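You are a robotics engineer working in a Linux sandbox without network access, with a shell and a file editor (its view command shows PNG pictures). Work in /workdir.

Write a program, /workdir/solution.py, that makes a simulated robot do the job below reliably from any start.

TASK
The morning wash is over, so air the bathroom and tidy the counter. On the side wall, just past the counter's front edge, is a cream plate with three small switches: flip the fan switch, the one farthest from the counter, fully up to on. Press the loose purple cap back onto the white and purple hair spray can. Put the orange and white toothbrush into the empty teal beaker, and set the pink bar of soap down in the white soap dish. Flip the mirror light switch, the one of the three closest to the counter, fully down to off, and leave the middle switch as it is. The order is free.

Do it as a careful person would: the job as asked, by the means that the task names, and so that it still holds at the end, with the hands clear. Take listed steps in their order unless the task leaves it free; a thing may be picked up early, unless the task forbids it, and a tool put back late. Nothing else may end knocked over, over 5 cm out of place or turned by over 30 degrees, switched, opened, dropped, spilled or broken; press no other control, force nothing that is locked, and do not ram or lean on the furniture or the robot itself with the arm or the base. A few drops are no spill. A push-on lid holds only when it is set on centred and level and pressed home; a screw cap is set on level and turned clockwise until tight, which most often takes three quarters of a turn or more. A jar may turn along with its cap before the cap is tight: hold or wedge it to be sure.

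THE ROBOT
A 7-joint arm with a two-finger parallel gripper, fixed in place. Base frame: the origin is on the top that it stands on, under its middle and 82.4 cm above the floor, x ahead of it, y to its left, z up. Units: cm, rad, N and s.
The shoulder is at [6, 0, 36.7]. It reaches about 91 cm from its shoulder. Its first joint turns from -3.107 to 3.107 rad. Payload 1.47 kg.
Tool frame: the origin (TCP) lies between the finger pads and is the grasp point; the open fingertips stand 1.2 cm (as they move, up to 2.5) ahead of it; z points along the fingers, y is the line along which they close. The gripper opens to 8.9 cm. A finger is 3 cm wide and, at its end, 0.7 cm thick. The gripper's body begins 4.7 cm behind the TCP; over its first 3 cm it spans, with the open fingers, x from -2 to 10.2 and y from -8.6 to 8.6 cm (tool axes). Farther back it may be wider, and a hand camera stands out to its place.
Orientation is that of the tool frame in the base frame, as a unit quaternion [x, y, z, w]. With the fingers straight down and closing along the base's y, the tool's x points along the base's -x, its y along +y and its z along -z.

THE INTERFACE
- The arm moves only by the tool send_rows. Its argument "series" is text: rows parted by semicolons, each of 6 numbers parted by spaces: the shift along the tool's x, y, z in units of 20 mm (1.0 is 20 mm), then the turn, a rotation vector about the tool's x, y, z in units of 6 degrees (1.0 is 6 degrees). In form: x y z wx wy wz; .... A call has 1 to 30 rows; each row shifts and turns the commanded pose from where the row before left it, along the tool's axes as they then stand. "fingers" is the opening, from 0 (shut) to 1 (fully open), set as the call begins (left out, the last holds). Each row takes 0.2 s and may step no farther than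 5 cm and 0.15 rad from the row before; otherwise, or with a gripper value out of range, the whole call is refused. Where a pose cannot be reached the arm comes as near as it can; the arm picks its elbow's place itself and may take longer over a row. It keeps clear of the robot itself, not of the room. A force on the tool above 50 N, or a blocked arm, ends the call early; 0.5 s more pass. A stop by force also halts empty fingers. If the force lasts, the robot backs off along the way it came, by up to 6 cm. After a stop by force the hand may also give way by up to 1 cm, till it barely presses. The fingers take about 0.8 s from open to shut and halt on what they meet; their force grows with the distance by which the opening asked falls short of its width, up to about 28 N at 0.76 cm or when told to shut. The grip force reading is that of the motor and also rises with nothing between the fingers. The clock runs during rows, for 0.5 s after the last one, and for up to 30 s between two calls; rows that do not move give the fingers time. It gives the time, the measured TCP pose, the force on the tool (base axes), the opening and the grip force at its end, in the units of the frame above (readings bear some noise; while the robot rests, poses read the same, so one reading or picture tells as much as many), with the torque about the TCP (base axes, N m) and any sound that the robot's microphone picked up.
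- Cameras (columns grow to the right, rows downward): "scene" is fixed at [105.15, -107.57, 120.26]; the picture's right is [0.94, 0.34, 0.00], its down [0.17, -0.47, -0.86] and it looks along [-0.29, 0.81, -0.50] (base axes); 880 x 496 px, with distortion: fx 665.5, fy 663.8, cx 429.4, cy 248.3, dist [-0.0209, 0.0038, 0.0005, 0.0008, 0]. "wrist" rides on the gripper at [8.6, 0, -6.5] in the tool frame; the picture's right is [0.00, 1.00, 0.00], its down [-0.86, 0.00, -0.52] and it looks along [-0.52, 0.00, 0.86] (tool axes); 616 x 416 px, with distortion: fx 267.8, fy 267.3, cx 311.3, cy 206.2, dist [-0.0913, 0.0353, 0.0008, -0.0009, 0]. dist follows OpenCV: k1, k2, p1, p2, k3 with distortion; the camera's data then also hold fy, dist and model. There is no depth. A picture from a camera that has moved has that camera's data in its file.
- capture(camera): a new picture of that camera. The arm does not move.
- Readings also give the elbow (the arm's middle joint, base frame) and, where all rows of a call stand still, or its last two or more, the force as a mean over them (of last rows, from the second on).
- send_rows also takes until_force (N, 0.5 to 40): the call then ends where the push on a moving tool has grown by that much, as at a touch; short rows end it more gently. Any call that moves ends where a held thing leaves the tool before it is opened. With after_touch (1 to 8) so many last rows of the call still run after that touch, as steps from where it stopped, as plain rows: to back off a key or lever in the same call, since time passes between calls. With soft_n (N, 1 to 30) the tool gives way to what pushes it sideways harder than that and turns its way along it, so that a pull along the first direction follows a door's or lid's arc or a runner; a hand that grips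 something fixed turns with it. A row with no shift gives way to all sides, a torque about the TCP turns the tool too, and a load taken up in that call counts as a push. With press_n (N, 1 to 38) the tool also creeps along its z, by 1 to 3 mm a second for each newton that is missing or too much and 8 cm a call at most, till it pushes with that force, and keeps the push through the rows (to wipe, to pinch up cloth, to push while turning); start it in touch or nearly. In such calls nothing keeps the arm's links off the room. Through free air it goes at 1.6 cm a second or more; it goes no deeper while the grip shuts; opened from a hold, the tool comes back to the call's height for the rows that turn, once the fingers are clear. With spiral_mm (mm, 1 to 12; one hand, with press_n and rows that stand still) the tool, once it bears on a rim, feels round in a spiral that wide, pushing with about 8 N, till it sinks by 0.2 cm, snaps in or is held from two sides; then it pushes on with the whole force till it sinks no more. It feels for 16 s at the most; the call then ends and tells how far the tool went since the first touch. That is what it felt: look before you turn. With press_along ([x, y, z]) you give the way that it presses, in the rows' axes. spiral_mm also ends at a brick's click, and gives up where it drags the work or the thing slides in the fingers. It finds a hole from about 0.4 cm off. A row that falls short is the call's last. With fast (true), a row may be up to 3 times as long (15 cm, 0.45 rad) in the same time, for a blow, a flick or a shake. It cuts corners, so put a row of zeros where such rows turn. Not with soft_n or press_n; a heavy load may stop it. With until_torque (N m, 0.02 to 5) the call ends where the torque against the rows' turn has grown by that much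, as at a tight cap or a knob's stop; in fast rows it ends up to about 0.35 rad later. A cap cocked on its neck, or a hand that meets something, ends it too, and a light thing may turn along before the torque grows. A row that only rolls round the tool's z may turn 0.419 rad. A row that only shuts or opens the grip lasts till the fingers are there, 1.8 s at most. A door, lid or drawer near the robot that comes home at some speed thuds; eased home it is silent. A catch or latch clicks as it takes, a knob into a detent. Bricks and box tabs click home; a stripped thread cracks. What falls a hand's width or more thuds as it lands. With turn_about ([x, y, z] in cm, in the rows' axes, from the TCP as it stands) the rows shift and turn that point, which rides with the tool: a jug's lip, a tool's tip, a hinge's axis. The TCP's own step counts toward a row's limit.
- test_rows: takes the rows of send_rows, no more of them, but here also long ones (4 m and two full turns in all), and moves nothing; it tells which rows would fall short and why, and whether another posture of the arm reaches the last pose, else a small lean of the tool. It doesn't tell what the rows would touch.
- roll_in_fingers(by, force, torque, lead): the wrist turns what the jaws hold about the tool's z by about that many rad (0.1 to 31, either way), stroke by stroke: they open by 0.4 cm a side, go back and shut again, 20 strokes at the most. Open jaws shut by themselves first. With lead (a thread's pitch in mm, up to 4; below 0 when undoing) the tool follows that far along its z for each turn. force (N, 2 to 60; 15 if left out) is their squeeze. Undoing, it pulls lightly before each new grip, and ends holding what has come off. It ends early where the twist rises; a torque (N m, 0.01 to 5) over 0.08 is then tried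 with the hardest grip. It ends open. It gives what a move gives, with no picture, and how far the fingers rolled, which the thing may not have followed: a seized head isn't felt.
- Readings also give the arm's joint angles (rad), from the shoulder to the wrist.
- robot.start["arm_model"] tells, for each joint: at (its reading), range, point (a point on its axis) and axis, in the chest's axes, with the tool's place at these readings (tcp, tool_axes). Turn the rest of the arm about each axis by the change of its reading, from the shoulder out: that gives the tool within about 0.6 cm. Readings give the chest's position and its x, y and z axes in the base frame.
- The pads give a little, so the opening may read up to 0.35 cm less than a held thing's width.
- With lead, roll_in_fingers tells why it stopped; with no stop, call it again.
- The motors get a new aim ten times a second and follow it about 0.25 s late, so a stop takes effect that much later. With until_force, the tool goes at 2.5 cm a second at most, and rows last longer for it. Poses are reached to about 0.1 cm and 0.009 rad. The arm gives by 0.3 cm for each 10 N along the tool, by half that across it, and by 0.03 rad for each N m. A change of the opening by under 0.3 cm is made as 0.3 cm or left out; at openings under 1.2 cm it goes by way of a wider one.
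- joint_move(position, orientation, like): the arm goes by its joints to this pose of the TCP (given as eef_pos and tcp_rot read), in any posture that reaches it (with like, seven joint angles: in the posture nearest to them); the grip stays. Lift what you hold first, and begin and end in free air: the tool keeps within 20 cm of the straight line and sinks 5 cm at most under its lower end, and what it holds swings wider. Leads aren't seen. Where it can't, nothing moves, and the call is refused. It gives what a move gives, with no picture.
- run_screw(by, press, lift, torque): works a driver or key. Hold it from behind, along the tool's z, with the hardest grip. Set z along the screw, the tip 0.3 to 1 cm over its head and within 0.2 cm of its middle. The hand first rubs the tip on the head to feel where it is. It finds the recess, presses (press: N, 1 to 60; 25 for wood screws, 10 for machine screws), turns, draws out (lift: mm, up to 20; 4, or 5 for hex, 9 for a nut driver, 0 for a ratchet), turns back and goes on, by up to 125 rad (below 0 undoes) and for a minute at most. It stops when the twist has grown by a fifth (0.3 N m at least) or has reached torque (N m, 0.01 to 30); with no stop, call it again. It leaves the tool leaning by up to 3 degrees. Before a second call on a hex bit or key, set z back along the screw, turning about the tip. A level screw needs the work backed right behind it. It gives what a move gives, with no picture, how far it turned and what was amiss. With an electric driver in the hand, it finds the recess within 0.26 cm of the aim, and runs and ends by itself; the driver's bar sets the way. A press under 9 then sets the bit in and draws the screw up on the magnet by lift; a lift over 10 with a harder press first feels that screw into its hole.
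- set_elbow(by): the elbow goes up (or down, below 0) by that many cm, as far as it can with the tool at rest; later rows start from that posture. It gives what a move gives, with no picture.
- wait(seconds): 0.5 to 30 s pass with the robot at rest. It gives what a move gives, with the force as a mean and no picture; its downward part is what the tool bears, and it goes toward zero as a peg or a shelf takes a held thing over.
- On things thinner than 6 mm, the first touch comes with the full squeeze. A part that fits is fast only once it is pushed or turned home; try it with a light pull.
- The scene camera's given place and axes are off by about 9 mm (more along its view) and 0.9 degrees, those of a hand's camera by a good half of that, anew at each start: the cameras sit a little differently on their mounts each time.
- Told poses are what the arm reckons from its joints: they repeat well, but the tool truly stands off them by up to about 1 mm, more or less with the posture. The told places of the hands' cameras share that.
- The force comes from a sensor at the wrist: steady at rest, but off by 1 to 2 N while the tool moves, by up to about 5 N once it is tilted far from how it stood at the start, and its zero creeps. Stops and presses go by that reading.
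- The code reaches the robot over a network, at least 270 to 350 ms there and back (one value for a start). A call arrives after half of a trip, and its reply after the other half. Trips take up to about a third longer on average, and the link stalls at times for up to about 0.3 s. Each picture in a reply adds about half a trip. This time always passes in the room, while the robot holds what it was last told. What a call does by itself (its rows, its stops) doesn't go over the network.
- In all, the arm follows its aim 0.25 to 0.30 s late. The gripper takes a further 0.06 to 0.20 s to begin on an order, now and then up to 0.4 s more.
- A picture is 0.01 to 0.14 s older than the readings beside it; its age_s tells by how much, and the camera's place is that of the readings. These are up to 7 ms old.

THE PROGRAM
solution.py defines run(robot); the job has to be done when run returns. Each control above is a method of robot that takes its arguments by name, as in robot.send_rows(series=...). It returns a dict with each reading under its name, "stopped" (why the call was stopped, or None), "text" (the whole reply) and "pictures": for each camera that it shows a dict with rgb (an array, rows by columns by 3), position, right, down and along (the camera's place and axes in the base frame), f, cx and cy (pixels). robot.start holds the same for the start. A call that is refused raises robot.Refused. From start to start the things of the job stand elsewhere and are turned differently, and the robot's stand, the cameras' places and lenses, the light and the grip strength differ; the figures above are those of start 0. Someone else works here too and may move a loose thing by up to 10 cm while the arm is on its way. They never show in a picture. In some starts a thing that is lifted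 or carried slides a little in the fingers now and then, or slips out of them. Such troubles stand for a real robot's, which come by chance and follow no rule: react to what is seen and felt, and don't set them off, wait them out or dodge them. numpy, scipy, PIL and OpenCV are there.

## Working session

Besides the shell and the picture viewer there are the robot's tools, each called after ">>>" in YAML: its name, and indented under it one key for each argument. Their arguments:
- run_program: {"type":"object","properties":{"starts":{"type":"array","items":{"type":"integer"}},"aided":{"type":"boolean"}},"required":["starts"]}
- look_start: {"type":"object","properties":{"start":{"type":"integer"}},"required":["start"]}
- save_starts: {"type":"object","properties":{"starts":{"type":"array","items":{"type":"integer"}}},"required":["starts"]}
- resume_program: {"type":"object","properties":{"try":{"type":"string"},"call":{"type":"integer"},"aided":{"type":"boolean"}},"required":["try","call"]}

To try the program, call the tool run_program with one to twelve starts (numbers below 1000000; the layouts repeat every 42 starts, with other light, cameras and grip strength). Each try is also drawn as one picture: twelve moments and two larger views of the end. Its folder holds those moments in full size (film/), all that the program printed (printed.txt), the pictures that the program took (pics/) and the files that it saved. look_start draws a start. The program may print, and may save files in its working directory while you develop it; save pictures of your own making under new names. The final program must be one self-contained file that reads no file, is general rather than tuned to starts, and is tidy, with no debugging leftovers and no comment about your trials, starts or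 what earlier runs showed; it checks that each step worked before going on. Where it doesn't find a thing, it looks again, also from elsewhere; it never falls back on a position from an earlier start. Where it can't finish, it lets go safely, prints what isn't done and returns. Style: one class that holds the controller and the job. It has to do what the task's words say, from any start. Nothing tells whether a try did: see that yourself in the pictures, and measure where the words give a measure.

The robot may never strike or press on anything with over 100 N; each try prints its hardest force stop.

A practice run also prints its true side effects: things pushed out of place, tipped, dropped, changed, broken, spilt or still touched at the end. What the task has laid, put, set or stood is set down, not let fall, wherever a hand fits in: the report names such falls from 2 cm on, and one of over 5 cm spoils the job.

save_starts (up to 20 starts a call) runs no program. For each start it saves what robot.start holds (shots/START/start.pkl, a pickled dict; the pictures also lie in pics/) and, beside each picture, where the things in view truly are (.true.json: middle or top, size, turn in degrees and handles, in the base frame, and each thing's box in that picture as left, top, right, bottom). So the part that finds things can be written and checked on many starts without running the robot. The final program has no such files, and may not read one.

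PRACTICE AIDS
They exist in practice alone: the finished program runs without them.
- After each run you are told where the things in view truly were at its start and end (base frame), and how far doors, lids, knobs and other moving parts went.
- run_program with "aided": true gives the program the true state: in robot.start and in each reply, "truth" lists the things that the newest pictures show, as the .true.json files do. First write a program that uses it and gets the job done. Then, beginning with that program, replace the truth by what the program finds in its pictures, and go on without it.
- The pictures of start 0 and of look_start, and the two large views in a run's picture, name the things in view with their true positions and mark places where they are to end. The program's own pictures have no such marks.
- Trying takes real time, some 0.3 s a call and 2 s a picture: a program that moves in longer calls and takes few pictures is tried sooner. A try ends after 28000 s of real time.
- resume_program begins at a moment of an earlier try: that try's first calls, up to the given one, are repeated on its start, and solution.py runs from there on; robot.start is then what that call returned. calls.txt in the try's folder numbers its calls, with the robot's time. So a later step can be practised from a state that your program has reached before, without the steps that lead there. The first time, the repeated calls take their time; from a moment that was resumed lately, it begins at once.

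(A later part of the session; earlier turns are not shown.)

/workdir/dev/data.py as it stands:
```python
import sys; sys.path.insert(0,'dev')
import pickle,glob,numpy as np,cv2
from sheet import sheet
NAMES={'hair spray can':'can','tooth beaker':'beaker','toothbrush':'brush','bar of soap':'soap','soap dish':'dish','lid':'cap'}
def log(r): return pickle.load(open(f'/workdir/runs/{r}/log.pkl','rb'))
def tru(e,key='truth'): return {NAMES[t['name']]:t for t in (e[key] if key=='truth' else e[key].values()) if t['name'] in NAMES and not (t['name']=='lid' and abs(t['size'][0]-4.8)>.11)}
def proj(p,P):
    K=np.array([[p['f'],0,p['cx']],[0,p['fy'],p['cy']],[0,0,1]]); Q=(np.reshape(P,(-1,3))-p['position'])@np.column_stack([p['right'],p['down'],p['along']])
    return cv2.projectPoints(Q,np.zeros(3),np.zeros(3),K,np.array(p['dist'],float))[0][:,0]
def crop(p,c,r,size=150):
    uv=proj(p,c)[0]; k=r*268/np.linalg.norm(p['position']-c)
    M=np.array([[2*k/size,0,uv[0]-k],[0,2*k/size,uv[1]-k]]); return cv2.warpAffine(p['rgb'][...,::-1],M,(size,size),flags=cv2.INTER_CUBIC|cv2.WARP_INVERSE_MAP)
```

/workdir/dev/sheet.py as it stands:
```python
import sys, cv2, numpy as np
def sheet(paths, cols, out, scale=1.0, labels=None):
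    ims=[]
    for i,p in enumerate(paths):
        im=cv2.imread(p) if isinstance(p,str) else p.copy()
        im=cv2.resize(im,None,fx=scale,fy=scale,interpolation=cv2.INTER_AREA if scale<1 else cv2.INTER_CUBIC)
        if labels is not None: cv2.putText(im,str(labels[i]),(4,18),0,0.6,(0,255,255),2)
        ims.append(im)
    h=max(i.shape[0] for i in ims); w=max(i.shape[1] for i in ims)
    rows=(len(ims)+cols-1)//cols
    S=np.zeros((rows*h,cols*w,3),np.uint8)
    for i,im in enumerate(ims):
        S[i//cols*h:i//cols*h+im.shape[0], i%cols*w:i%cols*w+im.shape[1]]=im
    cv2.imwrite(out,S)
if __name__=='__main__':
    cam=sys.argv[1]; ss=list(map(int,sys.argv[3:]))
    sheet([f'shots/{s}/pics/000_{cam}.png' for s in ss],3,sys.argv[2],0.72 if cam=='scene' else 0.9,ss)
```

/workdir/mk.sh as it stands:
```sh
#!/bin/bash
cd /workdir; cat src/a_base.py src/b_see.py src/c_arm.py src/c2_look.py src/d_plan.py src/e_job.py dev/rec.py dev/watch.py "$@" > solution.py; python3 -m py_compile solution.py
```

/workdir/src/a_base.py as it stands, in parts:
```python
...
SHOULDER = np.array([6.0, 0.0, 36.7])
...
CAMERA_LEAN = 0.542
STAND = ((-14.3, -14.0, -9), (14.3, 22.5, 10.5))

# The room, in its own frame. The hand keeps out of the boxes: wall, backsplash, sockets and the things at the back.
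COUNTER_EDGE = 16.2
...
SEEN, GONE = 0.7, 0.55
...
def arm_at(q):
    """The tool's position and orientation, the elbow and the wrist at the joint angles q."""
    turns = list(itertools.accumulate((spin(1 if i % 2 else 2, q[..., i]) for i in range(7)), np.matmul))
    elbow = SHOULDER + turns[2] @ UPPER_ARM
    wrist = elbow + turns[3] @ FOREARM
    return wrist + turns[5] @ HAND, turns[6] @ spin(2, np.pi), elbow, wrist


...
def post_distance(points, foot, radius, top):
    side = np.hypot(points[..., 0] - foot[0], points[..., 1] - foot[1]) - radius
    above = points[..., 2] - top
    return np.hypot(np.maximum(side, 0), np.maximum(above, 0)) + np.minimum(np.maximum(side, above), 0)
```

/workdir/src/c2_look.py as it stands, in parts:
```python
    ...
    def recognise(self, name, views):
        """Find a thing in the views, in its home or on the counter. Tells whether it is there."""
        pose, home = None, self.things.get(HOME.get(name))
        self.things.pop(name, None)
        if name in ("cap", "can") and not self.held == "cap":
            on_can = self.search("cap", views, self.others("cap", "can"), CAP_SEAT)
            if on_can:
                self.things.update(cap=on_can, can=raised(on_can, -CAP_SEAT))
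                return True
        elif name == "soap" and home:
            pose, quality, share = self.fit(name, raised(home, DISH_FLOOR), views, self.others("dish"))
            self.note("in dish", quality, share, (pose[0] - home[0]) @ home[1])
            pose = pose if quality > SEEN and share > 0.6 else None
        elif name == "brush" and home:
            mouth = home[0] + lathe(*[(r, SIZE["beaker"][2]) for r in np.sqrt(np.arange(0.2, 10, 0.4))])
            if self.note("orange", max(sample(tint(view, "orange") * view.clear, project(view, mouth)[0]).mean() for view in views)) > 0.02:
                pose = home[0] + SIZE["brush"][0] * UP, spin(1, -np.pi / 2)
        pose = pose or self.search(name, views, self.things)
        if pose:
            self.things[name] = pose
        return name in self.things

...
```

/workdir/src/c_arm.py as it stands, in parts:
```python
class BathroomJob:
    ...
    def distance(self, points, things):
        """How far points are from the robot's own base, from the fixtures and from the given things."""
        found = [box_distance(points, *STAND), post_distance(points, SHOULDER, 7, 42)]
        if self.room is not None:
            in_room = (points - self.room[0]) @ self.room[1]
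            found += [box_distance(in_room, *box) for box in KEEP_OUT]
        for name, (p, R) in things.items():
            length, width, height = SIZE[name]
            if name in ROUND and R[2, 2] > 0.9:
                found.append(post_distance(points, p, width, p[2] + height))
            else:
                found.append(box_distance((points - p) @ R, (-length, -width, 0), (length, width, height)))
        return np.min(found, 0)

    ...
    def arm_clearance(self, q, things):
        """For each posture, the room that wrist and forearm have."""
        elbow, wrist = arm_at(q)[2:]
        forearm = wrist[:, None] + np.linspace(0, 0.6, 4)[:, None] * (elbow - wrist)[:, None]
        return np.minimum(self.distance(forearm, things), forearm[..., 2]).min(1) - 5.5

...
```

View /workdir/view/a.png

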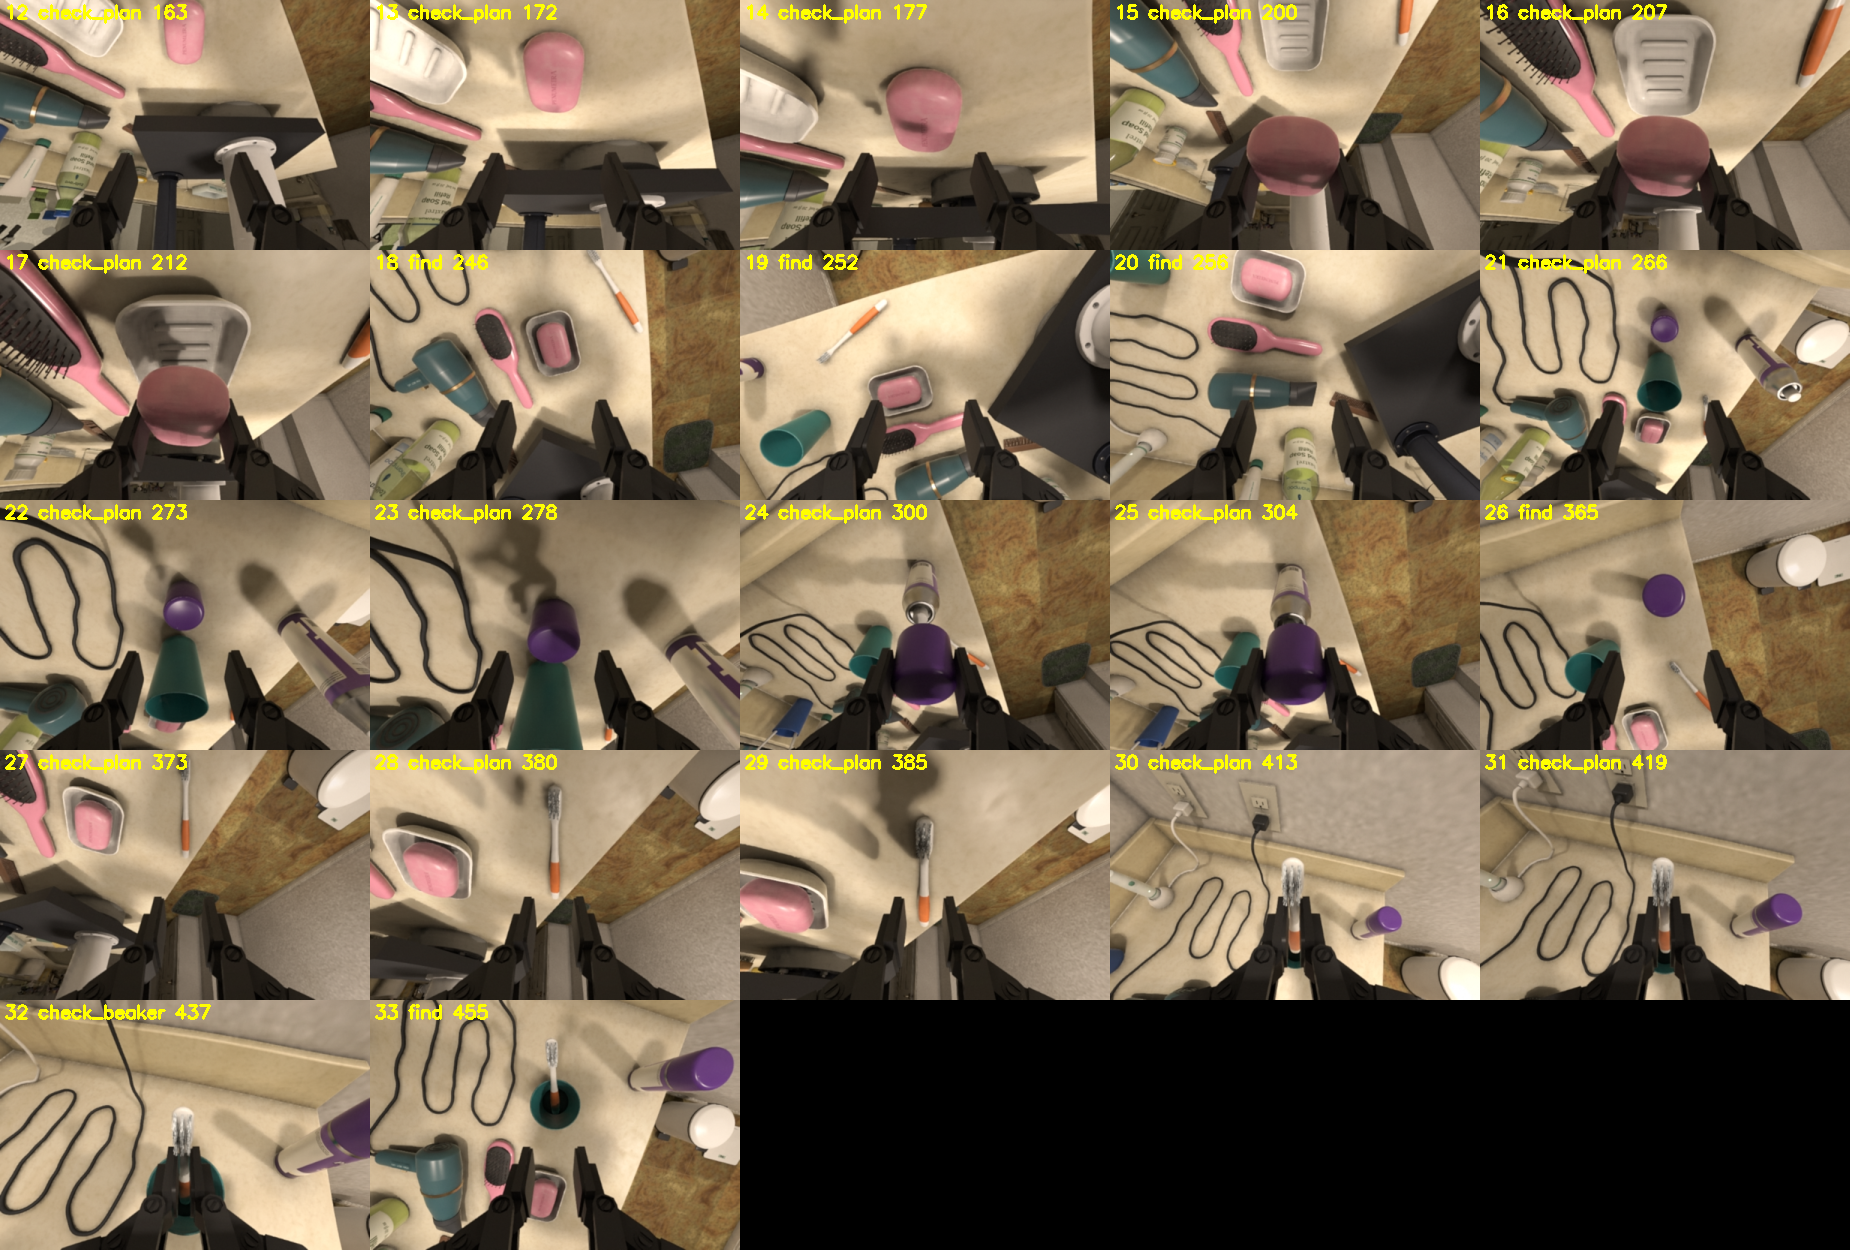

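```bash
cd /workdir; python3 - <<'E'
import sys; sys.path.insert(0,'dev')
from lib import *
for q in ([-0.41,-0.64,0.49,2.75,0.2,-0.29,-0.22],[-0.4,-0.66,0.48,2.75,0.19,-0.28,-0.2],[-0.38,-0.73,0.44,2.74,0.14,-0.23,-0.15]): print(arm_at(np.array(q))[2:])
E
grep -h -B1 -A1 REFUSED runs/033_start3/trace.txt | cut -c1-170 | sed -E 's/ +/ /g'; python3 -c "
import cv2; im=cv2.imread('/workdir/start0/pics/000_scene.png'); cv2.imwrite('/workdir/view/a.png',cv2.resize(im[:400,100:700],None,fx=1.8,fy=1.8))"
```

```text
(array([-5.66,  7.76, 62.97]), array([26.99,  3.95, 50.61]))
(array([-6.21,  7.8 , 62.7 ]), array([26.69,  4.03, 51.03]))
(array([-8.03,  8.01, 61.7 ]), array([25.71,  3.95, 52.85]))
102 190 command<rest<glide wait p[19.97 20.61 21.99] q[ 0.57 0.17 -0.42 2.62 -2.26 -0.99 0.36] F[ 0.5 -0.2 -1.1] g5.43 
- 190 REFUSED joint_move [ 0.49 0.07 -0.09 2.37 -1.77 -0.3 -0.39] [43.69 31.45 26.29] it found no way there; nothing moved
103 192 command<swing<swing join [ 0.53 0.12 -0.26 2.49 -2.01 -0.65 -0.02] p[32.31 26.67 21.48] q[ 0.6 0.12 -0.33 2.49 -2.02 -0.65 -0.01] F[ 0.2 -0.4 -1.2] g5.43 
104 193 command<swing<swing join [ 0.49 0.07 -0.09 2.37 -1.77 -0.3 -0.39] p[43.69 31.47 26.27] q[ 0.62 0.07 -0.23 2.38 -1.71 -0.31 -0.45] F[-0.1 -0.3 -0.6] g5.43 
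- 193 REFUSED joint_move [ 0.41 0.12 0.24 2.11 -1.28 0.38 -1.15] [55.42 34.94 34.23] it found no way there; nothing moved
105 195 command<swing<swing join [ 0.52 0.09 0.01 2.25 -1.5 0.04 -0.8 ] p[51.34 33.88 30.15] q[ 0.51 0.09 0.01 2.25 -1.48 0.04 -0.82] F[ 0. -0.3 -1.1] g5.43 
```

View /workdir/view/a.png

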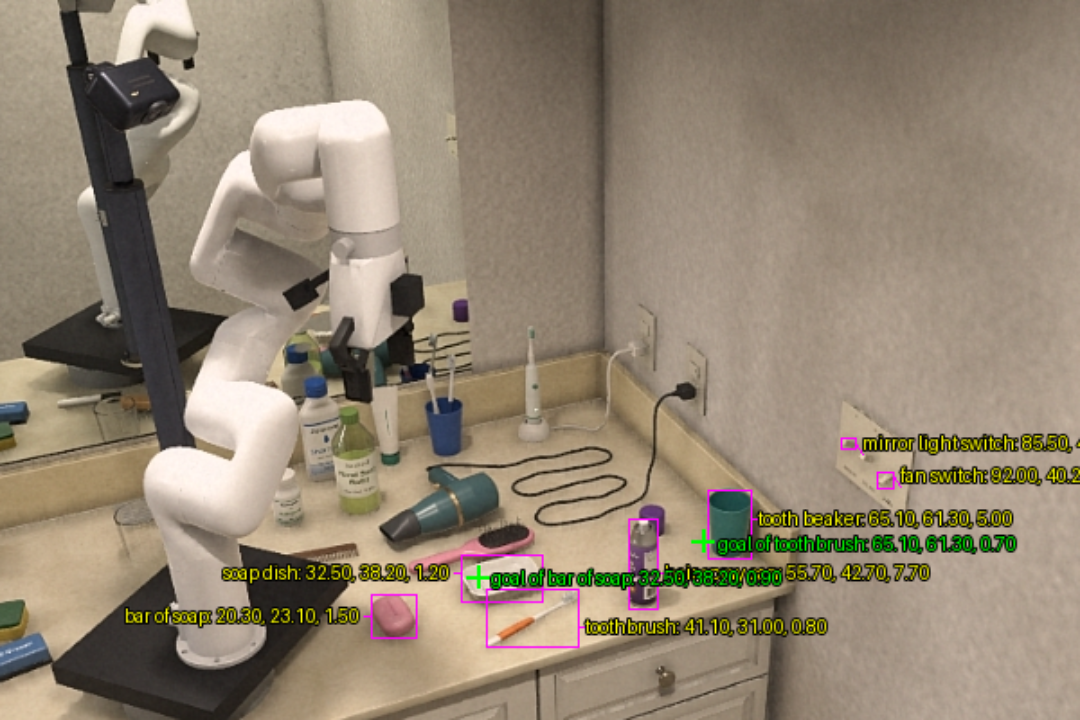

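```bash
cd /workdir; cat > dev/ed.py <<'E'
def sub(p,a,b):
    p='/workdir/'+p; s=open(p).read(); assert s.count(a)==1,(p,a,s.count(a)); open(p,'w').write(s.replace(a,b))
def between(p,a,b,new):
    p='/workdir/'+p; s=open(p).read(); i=s.index(a); k=s.index(b,i); open(p,'w').write(s[:i]+new+s[k:])
E
python3 - <<'E'
import sys; sys.path.insert(0,'dev')
from ed import *
sub('src/a_base.py','STAND = ((-14.3, -14.0, -9), (14.3, 22.5, 10.5))\n','STAND = ((-14.3, -14.0, -9), (14.3, 22.5, 10.5))\nMAST = (-11.0, 17.0)\n')
sub('src/c_arm.py','post_distance(points, SHOULDER, 7, 42)]','post_distance(points, SHOULDER, 7, 42),\n                 post_distance(points, MAST, 5, 120)]')
sub('src/c_arm.py','np.linspace(0, 0.6, 4)[:, None] * (elbow','np.linspace(0, 1, 6)[:, None] * (elbow')
sub('src/c_arm.py','the room that wrist and forearm have','the room that wrist, forearm and elbow have')
sub('src/c2_look.py','pose = pose if quality > SEEN and share > 0.6 else None','pose = pose if quality > GONE and share > 0.6 else None')
E
./mk.sh; python3 dev/tp.py 3 4 10 17 22 26 32 35
```

```text
 3 | soap 5.8 | cap 0.9 | brush 1.2
 4 | soap 6.1 | cap 0.3 | brush 0.9
10 | soap push:soap:9.2[11.  5.] 2.8 | cap 0.9 | brush 0.3
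17 | soap lay_down:soap:8.1 1.4 | cap 1.5 | brush 0.5
22 | soap push:dish:5.0[3. 3.] 2.0 | cap 0.1 | brush 0.6
26 | soap push:soap:8.4[ 8. -0.] 3.1 | cap 0.0 | brush 0.7
32 | soap lay_down:soap:5.5 0.4 | cap 2.3 | brush 0.4
35 | soap 4.5 | cap 0.0 | brush 1.0
```

>>> run_program:
  starts: [22,23,24,25,27,28,29,30,31,33,34,35]
  aided: true

```text
start 22: the program ran to its end; ended at 499 s after 262 calls; force stops 0; side effects: none; picture: runs/034_start22/film.png
truly, at the start (base frame, cm): fan switch middle [92.0, 40.2, 32.0], turned to -26.0 degrees (shut -26.0, open 26.0); hair spray can middle [61.1, 55.6, 7.7], turned 72.0 degrees; toothbrush middle [52.0, 33.3, 0.8], turned 30.0 degrees; tooth beaker middle [45.1, 47.6, 5.0], turned 109.0 degrees; bar of soap middle [36.2, 38.2, 1.5], turned -52.0 degrees; soap dish middle [13.6, 25.2, 1.2], turned -36.0 degrees; mirror light switch middle [85.5, 46.7, 33.2], turned to 26.0 degrees (shut -26.0, open 26.0)
truly, at the end (base frame, cm): fan switch middle [92.0, 40.2, 33.2], turned to 26.0 degrees (shut -26.0, open 26.0); hair spray can middle [61.3, 55.5, 7.7], turned 72.0 degrees; toothbrush middle [46.4, 48.8, 9.0], turned 40.0 degrees; tooth beaker middle [45.0, 47.6, 5.0], turned 109.0 degrees; bar of soap middle [13.5, 28.2, 2.4], turned 144.0 degrees; soap dish middle [13.5, 28.4, 1.2], turned -35.0 degrees; mirror light switch middle [85.5, 46.7, 32.0], turned to -26.0 degrees (shut -26.0, open 26.0); lid middle [61.3, 55.5, 14.4], turned 34.0 degrees; hairbrush middle [24.0, 44.6, 2.0], turned 49.0 degrees; hair dryer middle [11.3, 56.0, 2.6], turned -9.0 degrees; hair dryer plug middle [50.9, 79.2, 19.6], turned -45.0 degrees; hair dryer cord middle [31.5, 71.8, 1.8];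 dryer nozzle middle [10.4, 44.0, 2.8], turned -9.0 degrees; top right drawer middle [44.6, 55.8, -15.2], slid to 0.0 (shut 0.0, open 42.0); hair dryer switch middle [10.1, 59.0, 2.3], slid to -0.0 (shut 0.0, open 3.0)
truly, parts that move: fan switch turns from -26 (shut) to 26 (open) degrees: -26 at the start, -26 to 26 on the way, 26 at the end; mirror light switch turns from -26 (shut) to 26 (open) degrees: 26 at the start, -26 to 26 on the way, -26 at the end; hair dryer switch slides from 0 (shut) to 30 (open) mm: -0 at the start, -0 to -0 on the way, -0 at the end; ceiling light switch turns from -26 (shut) to 26 (open) degrees: 26 at the start, 26 to 26 on the way, 26 at the end; top right drawer slides from 0 (shut) to 420 (open) mm: 0 at the start, 0 to 0 on the way, 0 at the end; toothbrush button slides from 0 (shut) to 2 (open) mm: -0 at the start, -0 to -0 on the way, -0 at the end; middle right drawer slides from 0 (shut) to 420 (open) mm: 0 at the start, 0 to 0 on the way, 0 at the end
The job is done.

start 23: the program ran to its end; ended at 540 s after 307 calls; force stops 0; side effects: none; picture: runs/034_start23/film.png
truly, at the start (base frame, cm): fan switch middle [84.9, 33.1, 32.0], turned to -26.0 degrees (shut -26.0, open 26.0); hair spray can middle [51.0, 32.7, 7.7], turned 149.0 degrees; toothbrush middle [52.3, 44.5, 0.8], turned -139.0 degrees; tooth beaker middle [39.6, 45.1, 5.0], turned -108.0 degrees; bar of soap middle [33.1, 17.5, 1.5], turned 98.0 degrees; soap dish middle [27.2, 28.5, 1.2], turned 38.0 degrees; mirror light switch middle [78.4, 39.6, 33.2], turned to 26.0 degrees (shut -26.0, open 26.0)
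truly, at the end (base frame, cm): fan switch middle [84.9, 33.1, 33.2], turned to 26.0 degrees (shut -26.0, open 26.0); hair spray can middle [50.8, 32.4, 7.7], turned 149.0 degrees; toothbrush middle [39.4, 46.9, 9.0], turned 96.0 degrees; tooth beaker middle [39.6, 45.1, 5.0], turned -108.0 degrees; bar of soap middle [27.4, 28.6, 2.4], turned 37.0 degrees; soap dish middle [27.3, 28.4, 1.2], turned 38.0 degrees; mirror light switch middle [78.4, 39.6, 32.0], turned to -26.0 degrees (shut -26.0, open 26.0); lid middle [50.8, 32.4, 14.4], turned 31.0 degrees; hairbrush middle [16.9, 37.5, 2.0], turned 49.0 degrees; hair dryer plug middle [43.8, 72.1, 19.6], turned -45.0 degrees; hair dryer cord middle [24.4, 64.7, 1.8]; hair dryer middle [4.2, 49.0, 2.6], turned -9.0 degrees; dryer nozzle middle [3.4, 36.9, 2.8], turned -9.0 degrees; ceiling light switch middle [81.6, 36.4, 33.2], turned to 26.0 degrees (shut -26.0, open 26.0)
truly, parts that move: fan switch turns from -26 (shut) to 26 (open) degrees: -26 at the start, -26 to 26 on the way, 26 at the end; mirror light switch turns from -26 (shut) to 26 (open) degrees: 26 at the start, -26 to 26 on the way, -26 at the end; ceiling light switch turns from -26 (shut) to 26 (open) degrees: 26 at the start, 26 to 26 on the way, 26 at the end; hair dryer switch slides from 0 (shut) to 30 (open) mm: -0 at the start, -0 to -0 on the way, -0 at the end; top right drawer slides from 0 (shut) to 420 (open) mm: 0 at the start, 0 to 0 on the way, 0 at the end
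solution.py:1180: RuntimeWarning: divide by zero encountered in divide
  self.note("rim", off, np.cross(UP, twist) / push[2])
solution.py:1180: RuntimeWarning: invalid value encountered in divide
  self.note("rim", off, np.cross(UP, twist) / push[2])
434 again the brush slipped out of the fingers
434 SETBACK the brush slipped out of the fingers
The job is done.

start 24: the program crashed; ended at 1 s after 1 calls; force stops 0; side effects: none; picture: runs/034_start24/film.png
truly, at the start (base frame, cm): fan switch middle [84.9, 33.1, 32.0], turned to -26.0 degrees (shut -26.0, open 26.0); hair spray can middle [45.7, 40.6, 7.7], turned 17.0 degrees; toothbrush middle [58.2, 40.2, 0.8], turned 64.0 degrees; tooth beaker middle [37.8, 47.4, 5.0], turned 79.0 degrees; bar of soap middle [38.0, 21.7, 1.5], turned 99.0 degrees; soap dish middle [25.5, 31.1, 1.2], turned 45.0 degrees; mirror light switch middle [78.4, 39.6, 33.2], turned to 26.0 degrees (shut -26.0, open 26.0)
truly, at the end (base frame, cm): fan switch middle [84.9, 33.1, 32.0], turned to -26.0 degrees (shut -26.0, open 26.0); hair spray can middle [45.7, 40.6, 7.7], turned 17.0 degrees; toothbrush middle [58.2, 40.2, 0.8], turned 64.0 degrees; tooth beaker middle [37.8, 47.4, 5.0], turned 79.0 degrees; bar of soap middle [38.0, 21.7, 1.5], turned 99.0 degrees; soap dish middle [25.5, 31.1, 1.2], turned 45.0 degrees; mirror light switch middle [78.4, 39.6, 33.2], turned to 26.0 degrees (shut -26.0, open 26.0)
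truly, parts that move: fan switch turns from -26 (shut) to 26 (open) degrees: -26 at the start, -26 to -26 on the way, -26 at the end; mirror light switch turns from -26 (shut) to 26 (open) degrees: 26 at the start, 26 to 26 on the way, 26 at the end
Traceback (most recent call last):
  File "solution.py", line 1379, in run
    try: j.run()
         ~~~~~^^
  File "solution.py", line 1310, in run
    lost = self.attempt(self.survey, tries=2)
  File "solution.py", line 1290, in attempt
    return step(*arguments)
  File "solution.py", line 1371, in survey
    s.take_truth(s.robot.start.get('truth',())); BathroomJob.survey(s); s.errors(); s.room_error()
                                                 ~~~~~~~~~~~~~~~~~~^^^
  File "solution.py", line 812, in survey
    if not self.find_room(views):
           ~~~~~~~~~~~~~~^^^^^^^
  File "solution.py", line 790, in find_room
    along, left, length = counter_edge(views)
                          ~~~~~~~~~~~~^^^^^^^
  File "solution.py", line 339, in counter_edge
    floor = np.fmax.reduce([np.where(sample(view.clear, at), sample(tint(view, "floor"), at), np.nan)
ValueError: zero-size array to reduction operation fmax which has no identity

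start 25: the program ran to its end; ended at 502 s after 269 calls; force stops 0; side effects: none; picture: runs/034_start25/film.png
truly, at the start (base frame, cm): fan switch middle [93.4, -36.6, 32.0], turned to -26.0 degrees (shut -26.0, open 26.0); hair spray can middle [78.2, -6.3, 7.7], turned -39.0 degrees; toothbrush middle [54.0, -10.6, 0.8], turned 5.0 degrees; tooth beaker middle [69.2, -6.7, 5.0], turned -99.0 degrees; bar of soap middle [28.0, 5.0, 1.5], turned -21.0 degrees; soap dish middle [50.0, 4.0, 1.2], turned 0.0 degrees; mirror light switch middle [93.4, -27.4, 33.2], turned to 26.0 degrees (shut -26.0, open 26.0)
truly, at the end (base frame, cm): fan switch middle [93.4, -36.6, 33.2], turned to 26.0 degrees (shut -26.0, open 26.0); hair spray can middle [78.1, -6.4, 7.7], turned -39.0 degrees; toothbrush middle [69.7, -8.5, 9.0], turned -78.0 degrees; tooth beaker middle [69.2, -6.7, 5.0], turned -99.0 degrees; bar of soap middle [50.1, 4.1, 2.4], turned 0.0 degrees; soap dish middle [50.0, 4.0, 1.2], turned 0.0 degrees; mirror light switch middle [93.4, -27.4, 32.0], turned to -26.0 degrees (shut -26.0, open 26.0); lid middle [78.1, -6.4, 14.4], turned 7.0 degrees; hairbrush middle [48.5, 14.6, 2.0], turned 4.0 degrees; hair dryer plug middle [92.0, 20.0, 19.6], turned -90.0 degrees; hair dryer cord middle [73.0, 28.5, 1.8]; hair dryer middle [47.6, 31.6, 2.6], turned -54.0 degrees; ceiling light switch middle [93.4, -32.0, 33.2], turned to 26.0 degrees (shut -26.0, open 26.0); top right drawer middle [70.9, 7.9, -15.2], slid to 0.0 (shut 0.0, open 42.0); dryer nozzle middle [38.5, 23.7, 2.8], turned -54.0 degrees
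truly, parts that move: fan switch turns from -26 (shut) to 26 (open) degrees: -26 at the start, -26 to 26 on the way, 26 at the end; mirror light switch turns from -26 (shut) to 26 (open) degrees: 26 at the start, -26 to 26 on the way, -26 at the end; hair dryer switch slides from 0 (shut) to 30 (open) mm: -0 at the start, -0 to -0 on the way, -0 at the end; ceiling light switch turns from -26 (shut) to 26 (open) degrees: 26 at the start, 26 to 26 on the way, 26 at the end; top right drawer slides from 0 (shut) to 420 (open) mm: 0 at the start, 0 to 0 on the way, 0 at the end; shampoo bottle flip lid turns from 0 (shut) to 150 (open) degrees: -0 at the start, -0 to -0 on the way, -0 at the end; middle right drawer slides from 0 (shut) to 420 (open) mm: 0 at the start, 0 to 0 on the way, 0 at the end
394 SETBACK the brush is no longer where it was
The job is done.

start 27: the program ran to its end; ended at 477 s after 269 calls; force stops 0; side effects: none; picture: runs/034_start27/film.png
truly, at the start (base frame, cm): fan switch middle [83.4, -36.6, 32.0], turned to -26.0 degrees (shut -26.0, open 26.0); hair spray can middle [78.4, -4.0, 7.7], turned -112.0 degrees; toothbrush middle [63.3, -9.0, 0.8], turned 164.0 degrees; tooth beaker middle [59.3, 5.8, 5.0], turned 4.0 degrees; bar of soap middle [25.4, -5.4, 1.5], turned -19.0 degrees; soap dish middle [39.7, -6.9, 1.2], turned 30.0 degrees; mirror light switch middle [83.4, -27.4, 33.2], turned to 26.0 degrees (shut -26.0, open 26.0)
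truly, at the end (base frame, cm): fan switch middle [83.4, -36.6, 33.2], turned to 26.0 degrees (shut -26.0, open 26.0); hair spray can middle [78.5, -4.0, 7.7], turned -112.0 degrees; toothbrush middle [58.3, 7.3, 9.0], turned 124.0 degrees; tooth beaker middle [59.3, 5.8, 5.0], turned 4.0 degrees; bar of soap middle [39.9, -6.8, 2.4], turned 30.0 degrees; soap dish middle [39.7, -6.9, 1.2], turned 30.0 degrees; mirror light switch middle [83.4, -27.4, 32.0], turned to -25.9 degrees (shut -26.0, open 26.0); hairbrush middle [38.5, 14.6, 2.0], turned 4.0 degrees; lid middle [78.5, -4.0, 14.4], turned 140.0 degrees; hair dryer middle [37.6, 31.6, 2.6], turned -54.0 degrees; hair dryer cord middle [63.0, 28.5, 1.8]; hair dryer plug middle [82.0, 20.0, 19.6], turned -90.0 degrees; dryer nozzle middle [28.5, 23.7, 2.8], turned -54.0 degrees; hair dryer switch middle [38.8, 34.6, 2.3], slid to -0.0 (shut 0.0, open 3.0); soap refill bottle middle [25.0, 38.5, 9.8], turned -6.0 degrees
truly, parts that move: fan switch turns from -26 (shut) to 26 (open) degrees: -26 at the start, -26 to 26 on the way, 26 at the end; mirror light switch turns from -26 (shut) to 26 (open) degrees: 26 at the start, -25.9 to 26 on the way, -25.9 at the end; ceiling light switch turns from -26 (shut) to 26 (open) degrees: 26 at the start, 26 to 26 on the way, 26 at the end; hair dryer switch slides from 0 (shut) to 30 (open) mm: -0 at the start, -0 to -0 on the way, -0 at the end; toothbrush button slides from 0 (shut) to 2 (open) mm: -0 at the start, -0 to -0 on the way, -0 at the end
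169 SETBACK the soap is no longer where it was
The job is done.

start 28: the program ran to its end; ended at 496 s after 270 calls; force stops 0; side effects: soap bar was dropped, not set down; picture: runs/034_start28/film.png
truly, at the start (base frame, cm): fan switch middle [88.4, 29.6, 32.0], turned to -26.0 degrees (shut -26.0, open 26.0); hair spray can middle [64.1, 37.3, 7.7], turned 131.0 degrees; toothbrush middle [51.2, 36.8, 0.8], turned 119.0 degrees; tooth beaker middle [39.0, 35.2, 5.0], turned -72.0 degrees; bar of soap middle [28.9, 10.2, 1.5], turned -166.0 degrees; soap dish middle [29.0, 27.6, 1.2], turned 45.0 degrees; mirror light switch middle [81.9, 36.1, 33.2], turned to 26.0 degrees (shut -26.0, open 26.0)
truly, at the end (base frame, cm): fan switch middle [88.4, 29.6, 33.2], turned to 26.0 degrees (shut -26.0, open 26.0); hair spray can middle [64.2, 37.1, 7.7], turned 131.0 degrees; toothbrush middle [37.4, 34.5, 9.0], turned -158.0 degrees; tooth beaker middle [39.1, 35.2, 5.0], turned -72.0 degrees; bar of soap middle [29.2, 28.1, 2.4], turned 47.0 degrees; soap dish middle [29.4, 27.3, 1.2], turned 48.0 degrees; mirror light switch middle [81.9, 36.1, 32.0], turned to -26.0 degrees (shut -26.0, open 26.0); hairbrush middle [20.4, 34.0, 2.0], turned 49.0 degrees; lid middle [64.2, 37.1, 14.4], turned 26.0 degrees; hair dryer middle [7.8, 45.4, 2.6], turned -9.0 degrees; dryer nozzle middle [6.9, 33.4, 2.8], turned -9.0 degrees; hair dryer cord middle [27.9, 61.2, 1.8]; hair dryer plug middle [47.4, 68.6, 19.6], turned -45.0 degrees; top right drawer middle [41.0, 45.2, -15.2], slid to 0.0 (shut 0.0, open 42.0); hair dryer switch middle [6.5, 48.4, 2.3], slid to -0.0 (shut 0.0, open 3.0)
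truly, parts that move: fan switch turns from -26 (shut) to 26 (open) degrees: -26 at the start, -26 to 26 on the way, 26 at the end; mirror light switch turns from -26 (shut) to 26 (open) degrees: 26 at the start, -26 to 26 on the way, -26 at the end; hair dryer switch slides from 0 (shut) to 30 (open) mm: -0 at the start, -0 to -0 on the way, -0 at the end; ceiling light switch turns from -26 (shut) to 26 (open) degrees: 26 at the start, 26 to 26 on the way, 26 at the end; top right drawer slides from 0 (shut) to 420 (open) mm: 0 at the start, 0 to 0 on the way, 0 at the end; right cupboard door turns from 0 (shut) to 105 (open) degrees: 0 at the start, 0 to 0 on the way, 0 at the end; middle right drawer slides from 0 (shut) to 420 (open) mm: 0 at the start, 0 to 0 on the way, 0 at the end
solution.py:1357: RuntimeWarning: invalid value encountered in arccos
  e=compose(s.tool,s.grip); c=e[0]+e[1][:,2]*SIZE[k][2]/2; d=s.tool[1].T@(np.array(t['centre'])-c); dt=t['tilt']-np.degrees(np.arccos(e[1][2,2]))
The job is done.

start 29: the program ran to its end; ended at 434 s after 234 calls; force stops 0; side effects: none; picture: runs/034_start29/film.png
truly, at the start (base frame, cm): fan switch middle [73.4, -46.6, 32.0], turned to -26.0 degrees (shut -26.0, open 26.0); hair spray can middle [60.0, -18.3, 7.7], turned 29.0 degrees; toothbrush middle [51.6, -15.3, 0.8], turned 79.0 degrees; tooth beaker middle [43.1, -10.7, 5.0], turned 81.0 degrees; bar of soap middle [1.8, -19.9, 1.5], turned 112.0 degrees; soap dish middle [26.3, -20.2, 1.2], turned 178.0 degrees; mirror light switch middle [73.4, -37.4, 33.2], turned to 26.0 degrees (shut -26.0, open 26.0)
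truly, at the end (base frame, cm): fan switch middle [73.4, -46.6, 33.2], turned to 26.0 degrees (shut -26.0, open 26.0); hair spray can middle [59.9, -18.5, 7.7], turned 29.0 degrees; toothbrush middle [41.8, -9.4, 9.0], turned 137.0 degrees; tooth beaker middle [43.1, -10.7, 5.0], turned 81.0 degrees; bar of soap middle [26.4, -20.2, 2.4], turned 179.0 degrees; soap dish middle [26.3, -20.2, 1.2], turned 178.0 degrees; mirror light switch middle [73.4, -37.4, 32.0], turned to -26.0 degrees (shut -26.0, open 26.0); lid middle [59.9, -18.5, 14.4], turned 0.0 degrees; hairbrush middle [28.5, 4.6, 2.0], turned 4.0 degrees; hair dryer middle [27.6, 21.6, 2.6], turned -54.0 degrees; hair dryer plug middle [72.0, 10.0, 19.6], turned -90.0 degrees; hair dryer cord middle [53.0, 18.5, 1.8]; dryer nozzle middle [18.5, 13.7, 2.8], turned -54.0 degrees; top right drawer middle [51.0, -2.1, -15.2], slid to 0.0 (shut 0.0, open 42.0); hair dryer switch middle [28.8, 24.6, 2.3], slid to -0.0 (shut 0.0, open 3.0)
truly, parts that move: fan switch turns from -26 (shut) to 26 (open) degrees: -26 at the start, -26 to 26 on the way, 26 at the end; mirror light switch turns from -26 (shut) to 26 (open) degrees: 26 at the start, -26 to 26 on the way, -26 at the end; hair dryer switch slides from 0 (shut) to 30 (open) mm: -0 at the start, -0 to -0 on the way, -0 at the end; toothbrush button slides from 0 (shut) to 2 (open) mm: -0 at the start, -0 to -0 on the way, -0 at the end; ceiling light switch turns from -26 (shut) to 26 (open) degrees: 26 at the start, 26 to 26 on the way, 26 at the end; top right drawer slides from 0 (shut) to 420 (open) mm: 0 at the start, 0 to 0 on the way, 0 at the end; right cupboard door turns from 0 (shut) to 105 (open) degrees: 0 at the start, 0 to 0 on the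 way, 0 at the end; left cupboard door turns from 0 (shut) to 105 (open) degrees: 0 at the start, 0 to 0 on the way, 0 at the end
The job is done.

start 30: the program ran to its end; ended at 453 s after 256 calls; force stops 0; side effects: none; picture: runs/034_start30/film.png
truly, at the start (base frame, cm): fan switch middle [83.4, -36.6, 32.0], turned to -26.0 degrees (shut -26.0, open 26.0); hair spray can middle [80.3, -0.8, 7.7], turned 38.0 degrees; toothbrush middle [61.2, -5.0, 0.8], turned 131.0 degrees; tooth beaker middle [59.9, 10.4, 5.0], turned 172.0 degrees; bar of soap middle [31.7, -7.7, 1.5], turned -125.0 degrees; soap dish middle [40.0, 4.0, 1.2], turned 0.0 degrees; mirror light switch middle [83.4, -27.4, 33.2], turned to 26.0 degrees (shut -26.0, open 26.0)
truly, at the end (base frame, cm): fan switch middle [83.4, -36.6, 33.2], turned to 26.0 degrees (shut -26.0, open 26.0); hair spray can middle [80.4, -0.9, 7.7], turned 38.0 degrees; toothbrush middle [58.9, 12.0, 9.0], turned 122.0 degrees; tooth beaker middle [59.9, 10.4, 5.0], turned 172.0 degrees; bar of soap middle [40.1, 4.0, 2.4], turned -180.0 degrees; soap dish middle [40.0, 4.0, 1.2], turned 0.0 degrees; mirror light switch middle [83.4, -27.4, 32.0], turned to -25.9 degrees (shut -26.0, open 26.0); hair dryer cord middle [63.0, 28.5, 1.8]; hair dryer plug middle [82.0, 20.0, 19.6], turned -90.0 degrees; hairbrush middle [38.5, 14.6, 2.0], turned 4.0 degrees; hair dryer middle [37.6, 31.6, 2.6], turned -54.0 degrees; lid middle [80.4, -0.9, 14.4], turned -90.0 degrees; hair dryer switch middle [38.8, 34.6, 2.3], slid to -0.0 (shut 0.0, open 3.0); toothbrush charger plug middle [82.0, 40.0, 19.6], turned -90.0 degrees; dryer nozzle middle [28.5, 23.7, 2.8], turned -54.0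 degrees; toothbrush charger cord middle [75.2, 42.8, 7.4]
truly, parts that move: fan switch turns from -26 (shut) to 26 (open) degrees: -26 at the start, -26 to 26 on the way, 26 at the end; mirror light switch turns from -26 (shut) to 26 (open) degrees: 26 at the start, -25.9 to 26 on the way, -25.9 at the end; hair dryer switch slides from 0 (shut) to 30 (open) mm: -0 at the start, -0 to -0 on the way, -0 at the end; ceiling light switch turns from -26 (shut) to 26 (open) degrees: 26 at the start, 26 to 26 on the way, 26 at the end; toothbrush button slides from 0 (shut) to 2 (open) mm: -0 at the start, -0 to -0 on the way, -0 at the end
170 SETBACK the soap is no longer where it was
The job is done.

start 31: the program ran to its end; ended at 526 s after 287 calls; force stops 0; side effects: none; picture: runs/034_start31/film.png
truly, at the start (base frame, cm): fan switch middle [93.4, -36.6, 32.0], turned to -26.0 degrees (shut -26.0, open 26.0); hair spray can middle [66.3, 7.0, 7.7], turned 58.0 degrees; toothbrush middle [54.6, -4.6, 0.8], turned -160.0 degrees; tooth beaker middle [89.0, -3.6, 5.0], turned -87.0 degrees; bar of soap middle [21.7, -10.7, 1.5], turned -38.0 degrees; soap dish middle [28.7, 10.9, 1.2], turned 87.0 degrees; mirror light switch middle [93.4, -27.4, 33.2], turned to 26.0 degrees (shut -26.0, open 26.0)
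truly, at the end (base frame, cm): fan switch middle [93.4, -36.6, 33.2], turned to 25.9 degrees (shut -26.0, open 26.0); hair spray can middle [66.0, 6.9, 7.7], turned 58.0 degrees; toothbrush middle [91.2, -3.4, 9.5], turned 5.0 degrees; tooth beaker middle [89.0, -3.6, 5.0], turned -87.0 degrees; bar of soap middle [28.6, 11.2, 2.4], turned 87.0 degrees; soap dish middle [28.7, 10.9, 1.2], turned 87.0 degrees; mirror light switch middle [93.4, -27.4, 32.0], turned to -26.0 degrees (shut -26.0, open 26.0); lid middle [66.0, 6.9, 14.4], turned 0.0 degrees; hair dryer plug middle [92.0, 20.0, 19.6], turned -90.0 degrees; ceiling light switch middle [93.4, -32.0, 33.2], turned to 26.0 degrees (shut -26.0, open 26.0); hair dryer cord middle [73.0, 28.5, 1.8]; hairbrush middle [48.5, 14.6, 2.0], turned 4.0 degrees; top right drawer middle [70.9, 7.9, -15.2], slid to 0.0 (shut 0.0, open 42.0)
truly, parts that move: fan switch turns from -26 (shut) to 26 (open) degrees: -26 at the start, -26 to 26 on the way, 25.9 at the end; mirror light switch turns from -26 (shut) to 26 (open) degrees: 26 at the start, -26 to 26 on the way, -26 at the end; hair dryer switch slides from 0 (shut) to 30 (open) mm: -0 at the start, -0 to -0 on the way, -0 at the end; ceiling light switch turns from -26 (shut) to 26 (open) degrees: 26 at the start, 26 to 26 on the way, 26 at the end; top right drawer slides from 0 (shut) to 420 (open) mm: 0 at the start, 0 to 0 on the way, 0 at the end; right cupboard door turns from 0 (shut) to 105 (open) degrees: 0 at the start, 0 to 0 on the way, 0 at the end; left cupboard door turns from 0 (shut) to 105 (open) degrees: 0 at the start, 0 to 0 on the way, 0 at the end; shampoo bottle flip lid turns from 0 (shut) to 150 (open) degrees: -0 at the start, -0 to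 -0 on the way, -0 at the end
434 again the brush slipped out of the fingers
434 SETBACK the brush slipped out of the fingers
The job is done.

start 33: the program ran to its end; ended at 422 s after 227 calls; force stops 0; side effects: none; picture: runs/034_start33/film.png
truly, at the start (base frame, cm): fan switch middle [92.0, 40.2, 32.0], turned to -26.0 degrees (shut -26.0, open 26.0); hair spray can middle [67.9, 51.6, 7.7], turned 99.0 degrees; toothbrush middle [48.7, 29.7, 0.8], turned 56.0 degrees; tooth beaker middle [41.0, 43.9, 5.0], turned -125.0 degrees; bar of soap middle [33.5, 36.3, 1.5], turned 89.0 degrees; soap dish middle [22.2, 18.7, 1.2], turned -169.0 degrees; mirror light switch middle [85.5, 46.7, 33.2], turned to 26.0 degrees (shut -26.0, open 26.0)
truly, at the end (base frame, cm): fan switch middle [92.0, 40.2, 33.2], turned to 25.4 degrees (shut -26.0, open 26.0); hair spray can middle [68.0, 51.5, 7.7], turned 99.0 degrees; toothbrush middle [42.0, 45.4, 9.0], turned 57.0 degrees; tooth beaker middle [40.9, 43.9, 5.0], turned -125.0 degrees; bar of soap middle [22.4, 18.5, 2.4], turned -169.0 degrees; soap dish middle [22.2, 18.7, 1.2], turned -169.0 degrees; mirror light switch middle [85.5, 46.7, 32.0], turned to -26.0 degrees (shut -26.0, open 26.0); hairbrush middle [24.0, 44.6, 2.0], turned 49.0 degrees; lid middle [68.0, 51.5, 14.4], turned 34.0 degrees; hair dryer middle [11.3, 56.0, 2.6], turned -9.0 degrees; dryer nozzle middle [10.4, 44.0, 2.8], turned -9.0 degrees; hair dryer cord middle [31.5, 71.8, 1.8]; hair dryer switch middle [10.1, 59.0, 2.3], slid to -0.0 (shut 0.0, open 3.0); hair dryer plug middle [50.9, 79.2, 19.6], turned -45.0 degrees; top right drawer middle [44.6, 55.8, -15.2], slid to 0.0 (shut 0.0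, open 42.0)
truly, parts that move: fan switch turns from -26 (shut) to 26 (open) degrees: -26 at the start, -26 to 25.9 on the way, 25.4 at the end; mirror light switch turns from -26 (shut) to 26 (open) degrees: 26 at the start, -26 to 26 on the way, -26 at the end; ceiling light switch turns from -26 (shut) to 26 (open) degrees: 26 at the start, 26 to 26 on the way, 26 at the end; top right drawer slides from 0 (shut) to 420 (open) mm: 0 at the start, 0 to 0 on the way, 0 at the end; hair dryer switch slides from 0 (shut) to 30 (open) mm: -0 at the start, -0 to -0 on the way, -0 at the end; right cupboard door turns from 0 (shut) to 105 (open) degrees: 0 at the start, 0 to 0 on the way, 0 at the end; middle right drawer slides from 0 (shut) to 420 (open) mm: 0 at the start, 0 to 0 on the way, 0 at the end
The job is done.

start 34: the program ran to its end; ended at 514 s after 276 calls; force stops 0; side effects: none; picture: runs/034_start34/film.png
truly, at the start (base frame, cm): fan switch middle [92.0, 40.2, 32.0], turned to -26.0 degrees (shut -26.0, open 26.0); hair spray can middle [66.3, 55.2, 7.7], turned 134.0 degrees; toothbrush middle [42.8, 33.9, 0.8], turned 33.0 degrees; tooth beaker middle [46.0, 52.4, 5.0], turned -124.0 degrees; bar of soap middle [23.2, 17.2, 1.5], turned -104.0 degrees; soap dish middle [32.5, 38.2, 1.2], turned 45.0 degrees; mirror light switch middle [85.5, 46.7, 33.2], turned to 26.0 degrees (shut -26.0, open 26.0)
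truly, at the end (base frame, cm): fan switch middle [92.0, 40.2, 33.2], turned to 25.8 degrees (shut -26.0, open 26.0); hair spray can middle [66.5, 55.2, 7.7], turned 134.0 degrees; toothbrush middle [47.1, 53.9, 9.0], turned 59.0 degrees; tooth beaker middle [46.0, 52.4, 5.0], turned -124.0 degrees; bar of soap middle [32.7, 38.2, 2.4], turned -134.0 degrees; soap dish middle [32.5, 38.2, 1.2], turned 45.0 degrees; mirror light switch middle [85.5, 46.7, 32.0], turned to -26.0 degrees (shut -26.0, open 26.0); lid middle [66.5, 55.2, 14.4], turned 44.0 degrees; hairbrush middle [24.0, 44.6, 2.0], turned 49.0 degrees; hair dryer plug middle [50.9, 79.2, 19.6], turned -45.0 degrees; hair dryer cord middle [31.5, 71.8, 1.8]; hair dryer middle [11.3, 56.0, 2.6], turned -9.0 degrees; top right drawer middle [44.6, 55.8, -15.2], slid to 0.0 (shut 0.0, open 42.0); dryer nozzle middle [10.4, 44.0, 2.8], turned -9.0 degrees; hair dryer switch middle [10.1, 59.0, 2.3], slid to -0.0 (shut 0.0, open 3.0)
truly, parts that move: fan switch turns from -26 (shut) to 26 (open) degrees: -26 at the start, -26 to 26 on the way, 25.8 at the end; mirror light switch turns from -26 (shut) to 26 (open) degrees: 26 at the start, -26 to 26 on the way, -26 at the end; ceiling light switch turns from -26 (shut) to 26 (open) degrees: 26 at the start, 26 to 26 on the way, 26 at the end; right cupboard door turns from 0 (shut) to 105 (open) degrees: 0 at the start, 0 to 0 on the way, 0 at the end; top right drawer slides from 0 (shut) to 420 (open) mm: 0 at the start, 0 to 0 on the way, 0 at the end; hair dryer switch slides from 0 (shut) to 30 (open) mm: -0 at the start, -0 to -0 on the way, -0 at the end; middle right drawer slides from 0 (shut) to 420 (open) mm: 0 at the start, 0 to 0 on the way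, 0 at the end
The job is done.

start 35: the program ran to its end; ended at 472 s after 258 calls; force stops 0; side effects: none; picture: runs/034_start35/film.png
truly, at the start (base frame, cm): fan switch middle [88.4, 29.6, 32.0], turned to -26.0 degrees (shut -26.0, open 26.0); hair spray can middle [40.9, 32.8, 7.7], turned -167.0 degrees; toothbrush middle [32.2, 10.7, 0.8], turned 92.0 degrees; tooth beaker middle [45.1, 41.9, 5.0], turned 45.0 degrees; bar of soap middle [22.6, -0.2, 1.5], turned -52.0 degrees; soap dish middle [29.0, 27.6, 1.2], turned 45.0 degrees; mirror light switch middle [81.9, 36.1, 33.2], turned to 26.0 degrees (shut -26.0, open 26.0)
truly, at the end (base frame, cm): fan switch middle [88.4, 29.6, 33.2], turned to 26.0 degrees (shut -26.0, open 26.0); hair spray can middle [40.9, 32.8, 7.7], turned -167.0 degrees; toothbrush middle [46.2, 40.5, 9.0], turned -55.0 degrees; tooth beaker middle [45.0, 41.9, 5.0], turned 45.0 degrees; bar of soap middle [29.0, 27.7, 2.4], turned 45.0 degrees; soap dish middle [29.0, 27.6, 1.2], turned 45.0 degrees; mirror light switch middle [81.9, 36.1, 32.0], turned to -26.0 degrees (shut -26.0, open 26.0); lid middle [40.9, 32.8, 14.4], turned 44.0 degrees; hairbrush middle [20.4, 34.0, 2.0], turned 49.0 degrees; hair dryer plug middle [47.4, 68.6, 19.6], turned -45.0 degrees; hair dryer cord middle [27.9, 61.2, 1.8]; hair dryer middle [7.8, 45.4, 2.6], turned -9.0 degrees; ceiling light switch middle [85.2, 32.8, 33.2], turned to 26.0 degrees (shut -26.0, open 26.0); top right drawer middle [41.0, 45.2, -15.2], slid to 0.0 (shut 0.0, open 42.0); dryer nozzle middle [6.9, 33.4, 2.8], turned -9.0 degrees
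truly, parts that move: fan switch turns from -26 (shut) to 26 (open) degrees: -26 at the start, -26 to 26 on the way, 26 at the end; mirror light switch turns from -26 (shut) to 26 (open) degrees: 26 at the start, -26 to 26 on the way, -26 at the end; hair dryer switch slides from 0 (shut) to 30 (open) mm: -0 at the start, -0 to -0 on the way, -0 at the end; ceiling light switch turns from -26 (shut) to 26 (open) degrees: 26 at the start, 26 to 26 on the way, 26 at the end; top right drawer slides from 0 (shut) to 420 (open) mm: 0 at the start, 0 to 0 on the way, 0 at the end; right cupboard door turns from 0 (shut) to 105 (open) degrees: 0 at the start, 0 to 0 on the way, 0 at the end; middle right drawer slides from 0 (shut) to 420 (open) mm: 0 at the start, 0 to 0 on the way, 0 at the end
168 SETBACK the robot refused a move (it found no way there; nothing moved)
The job is done.
```

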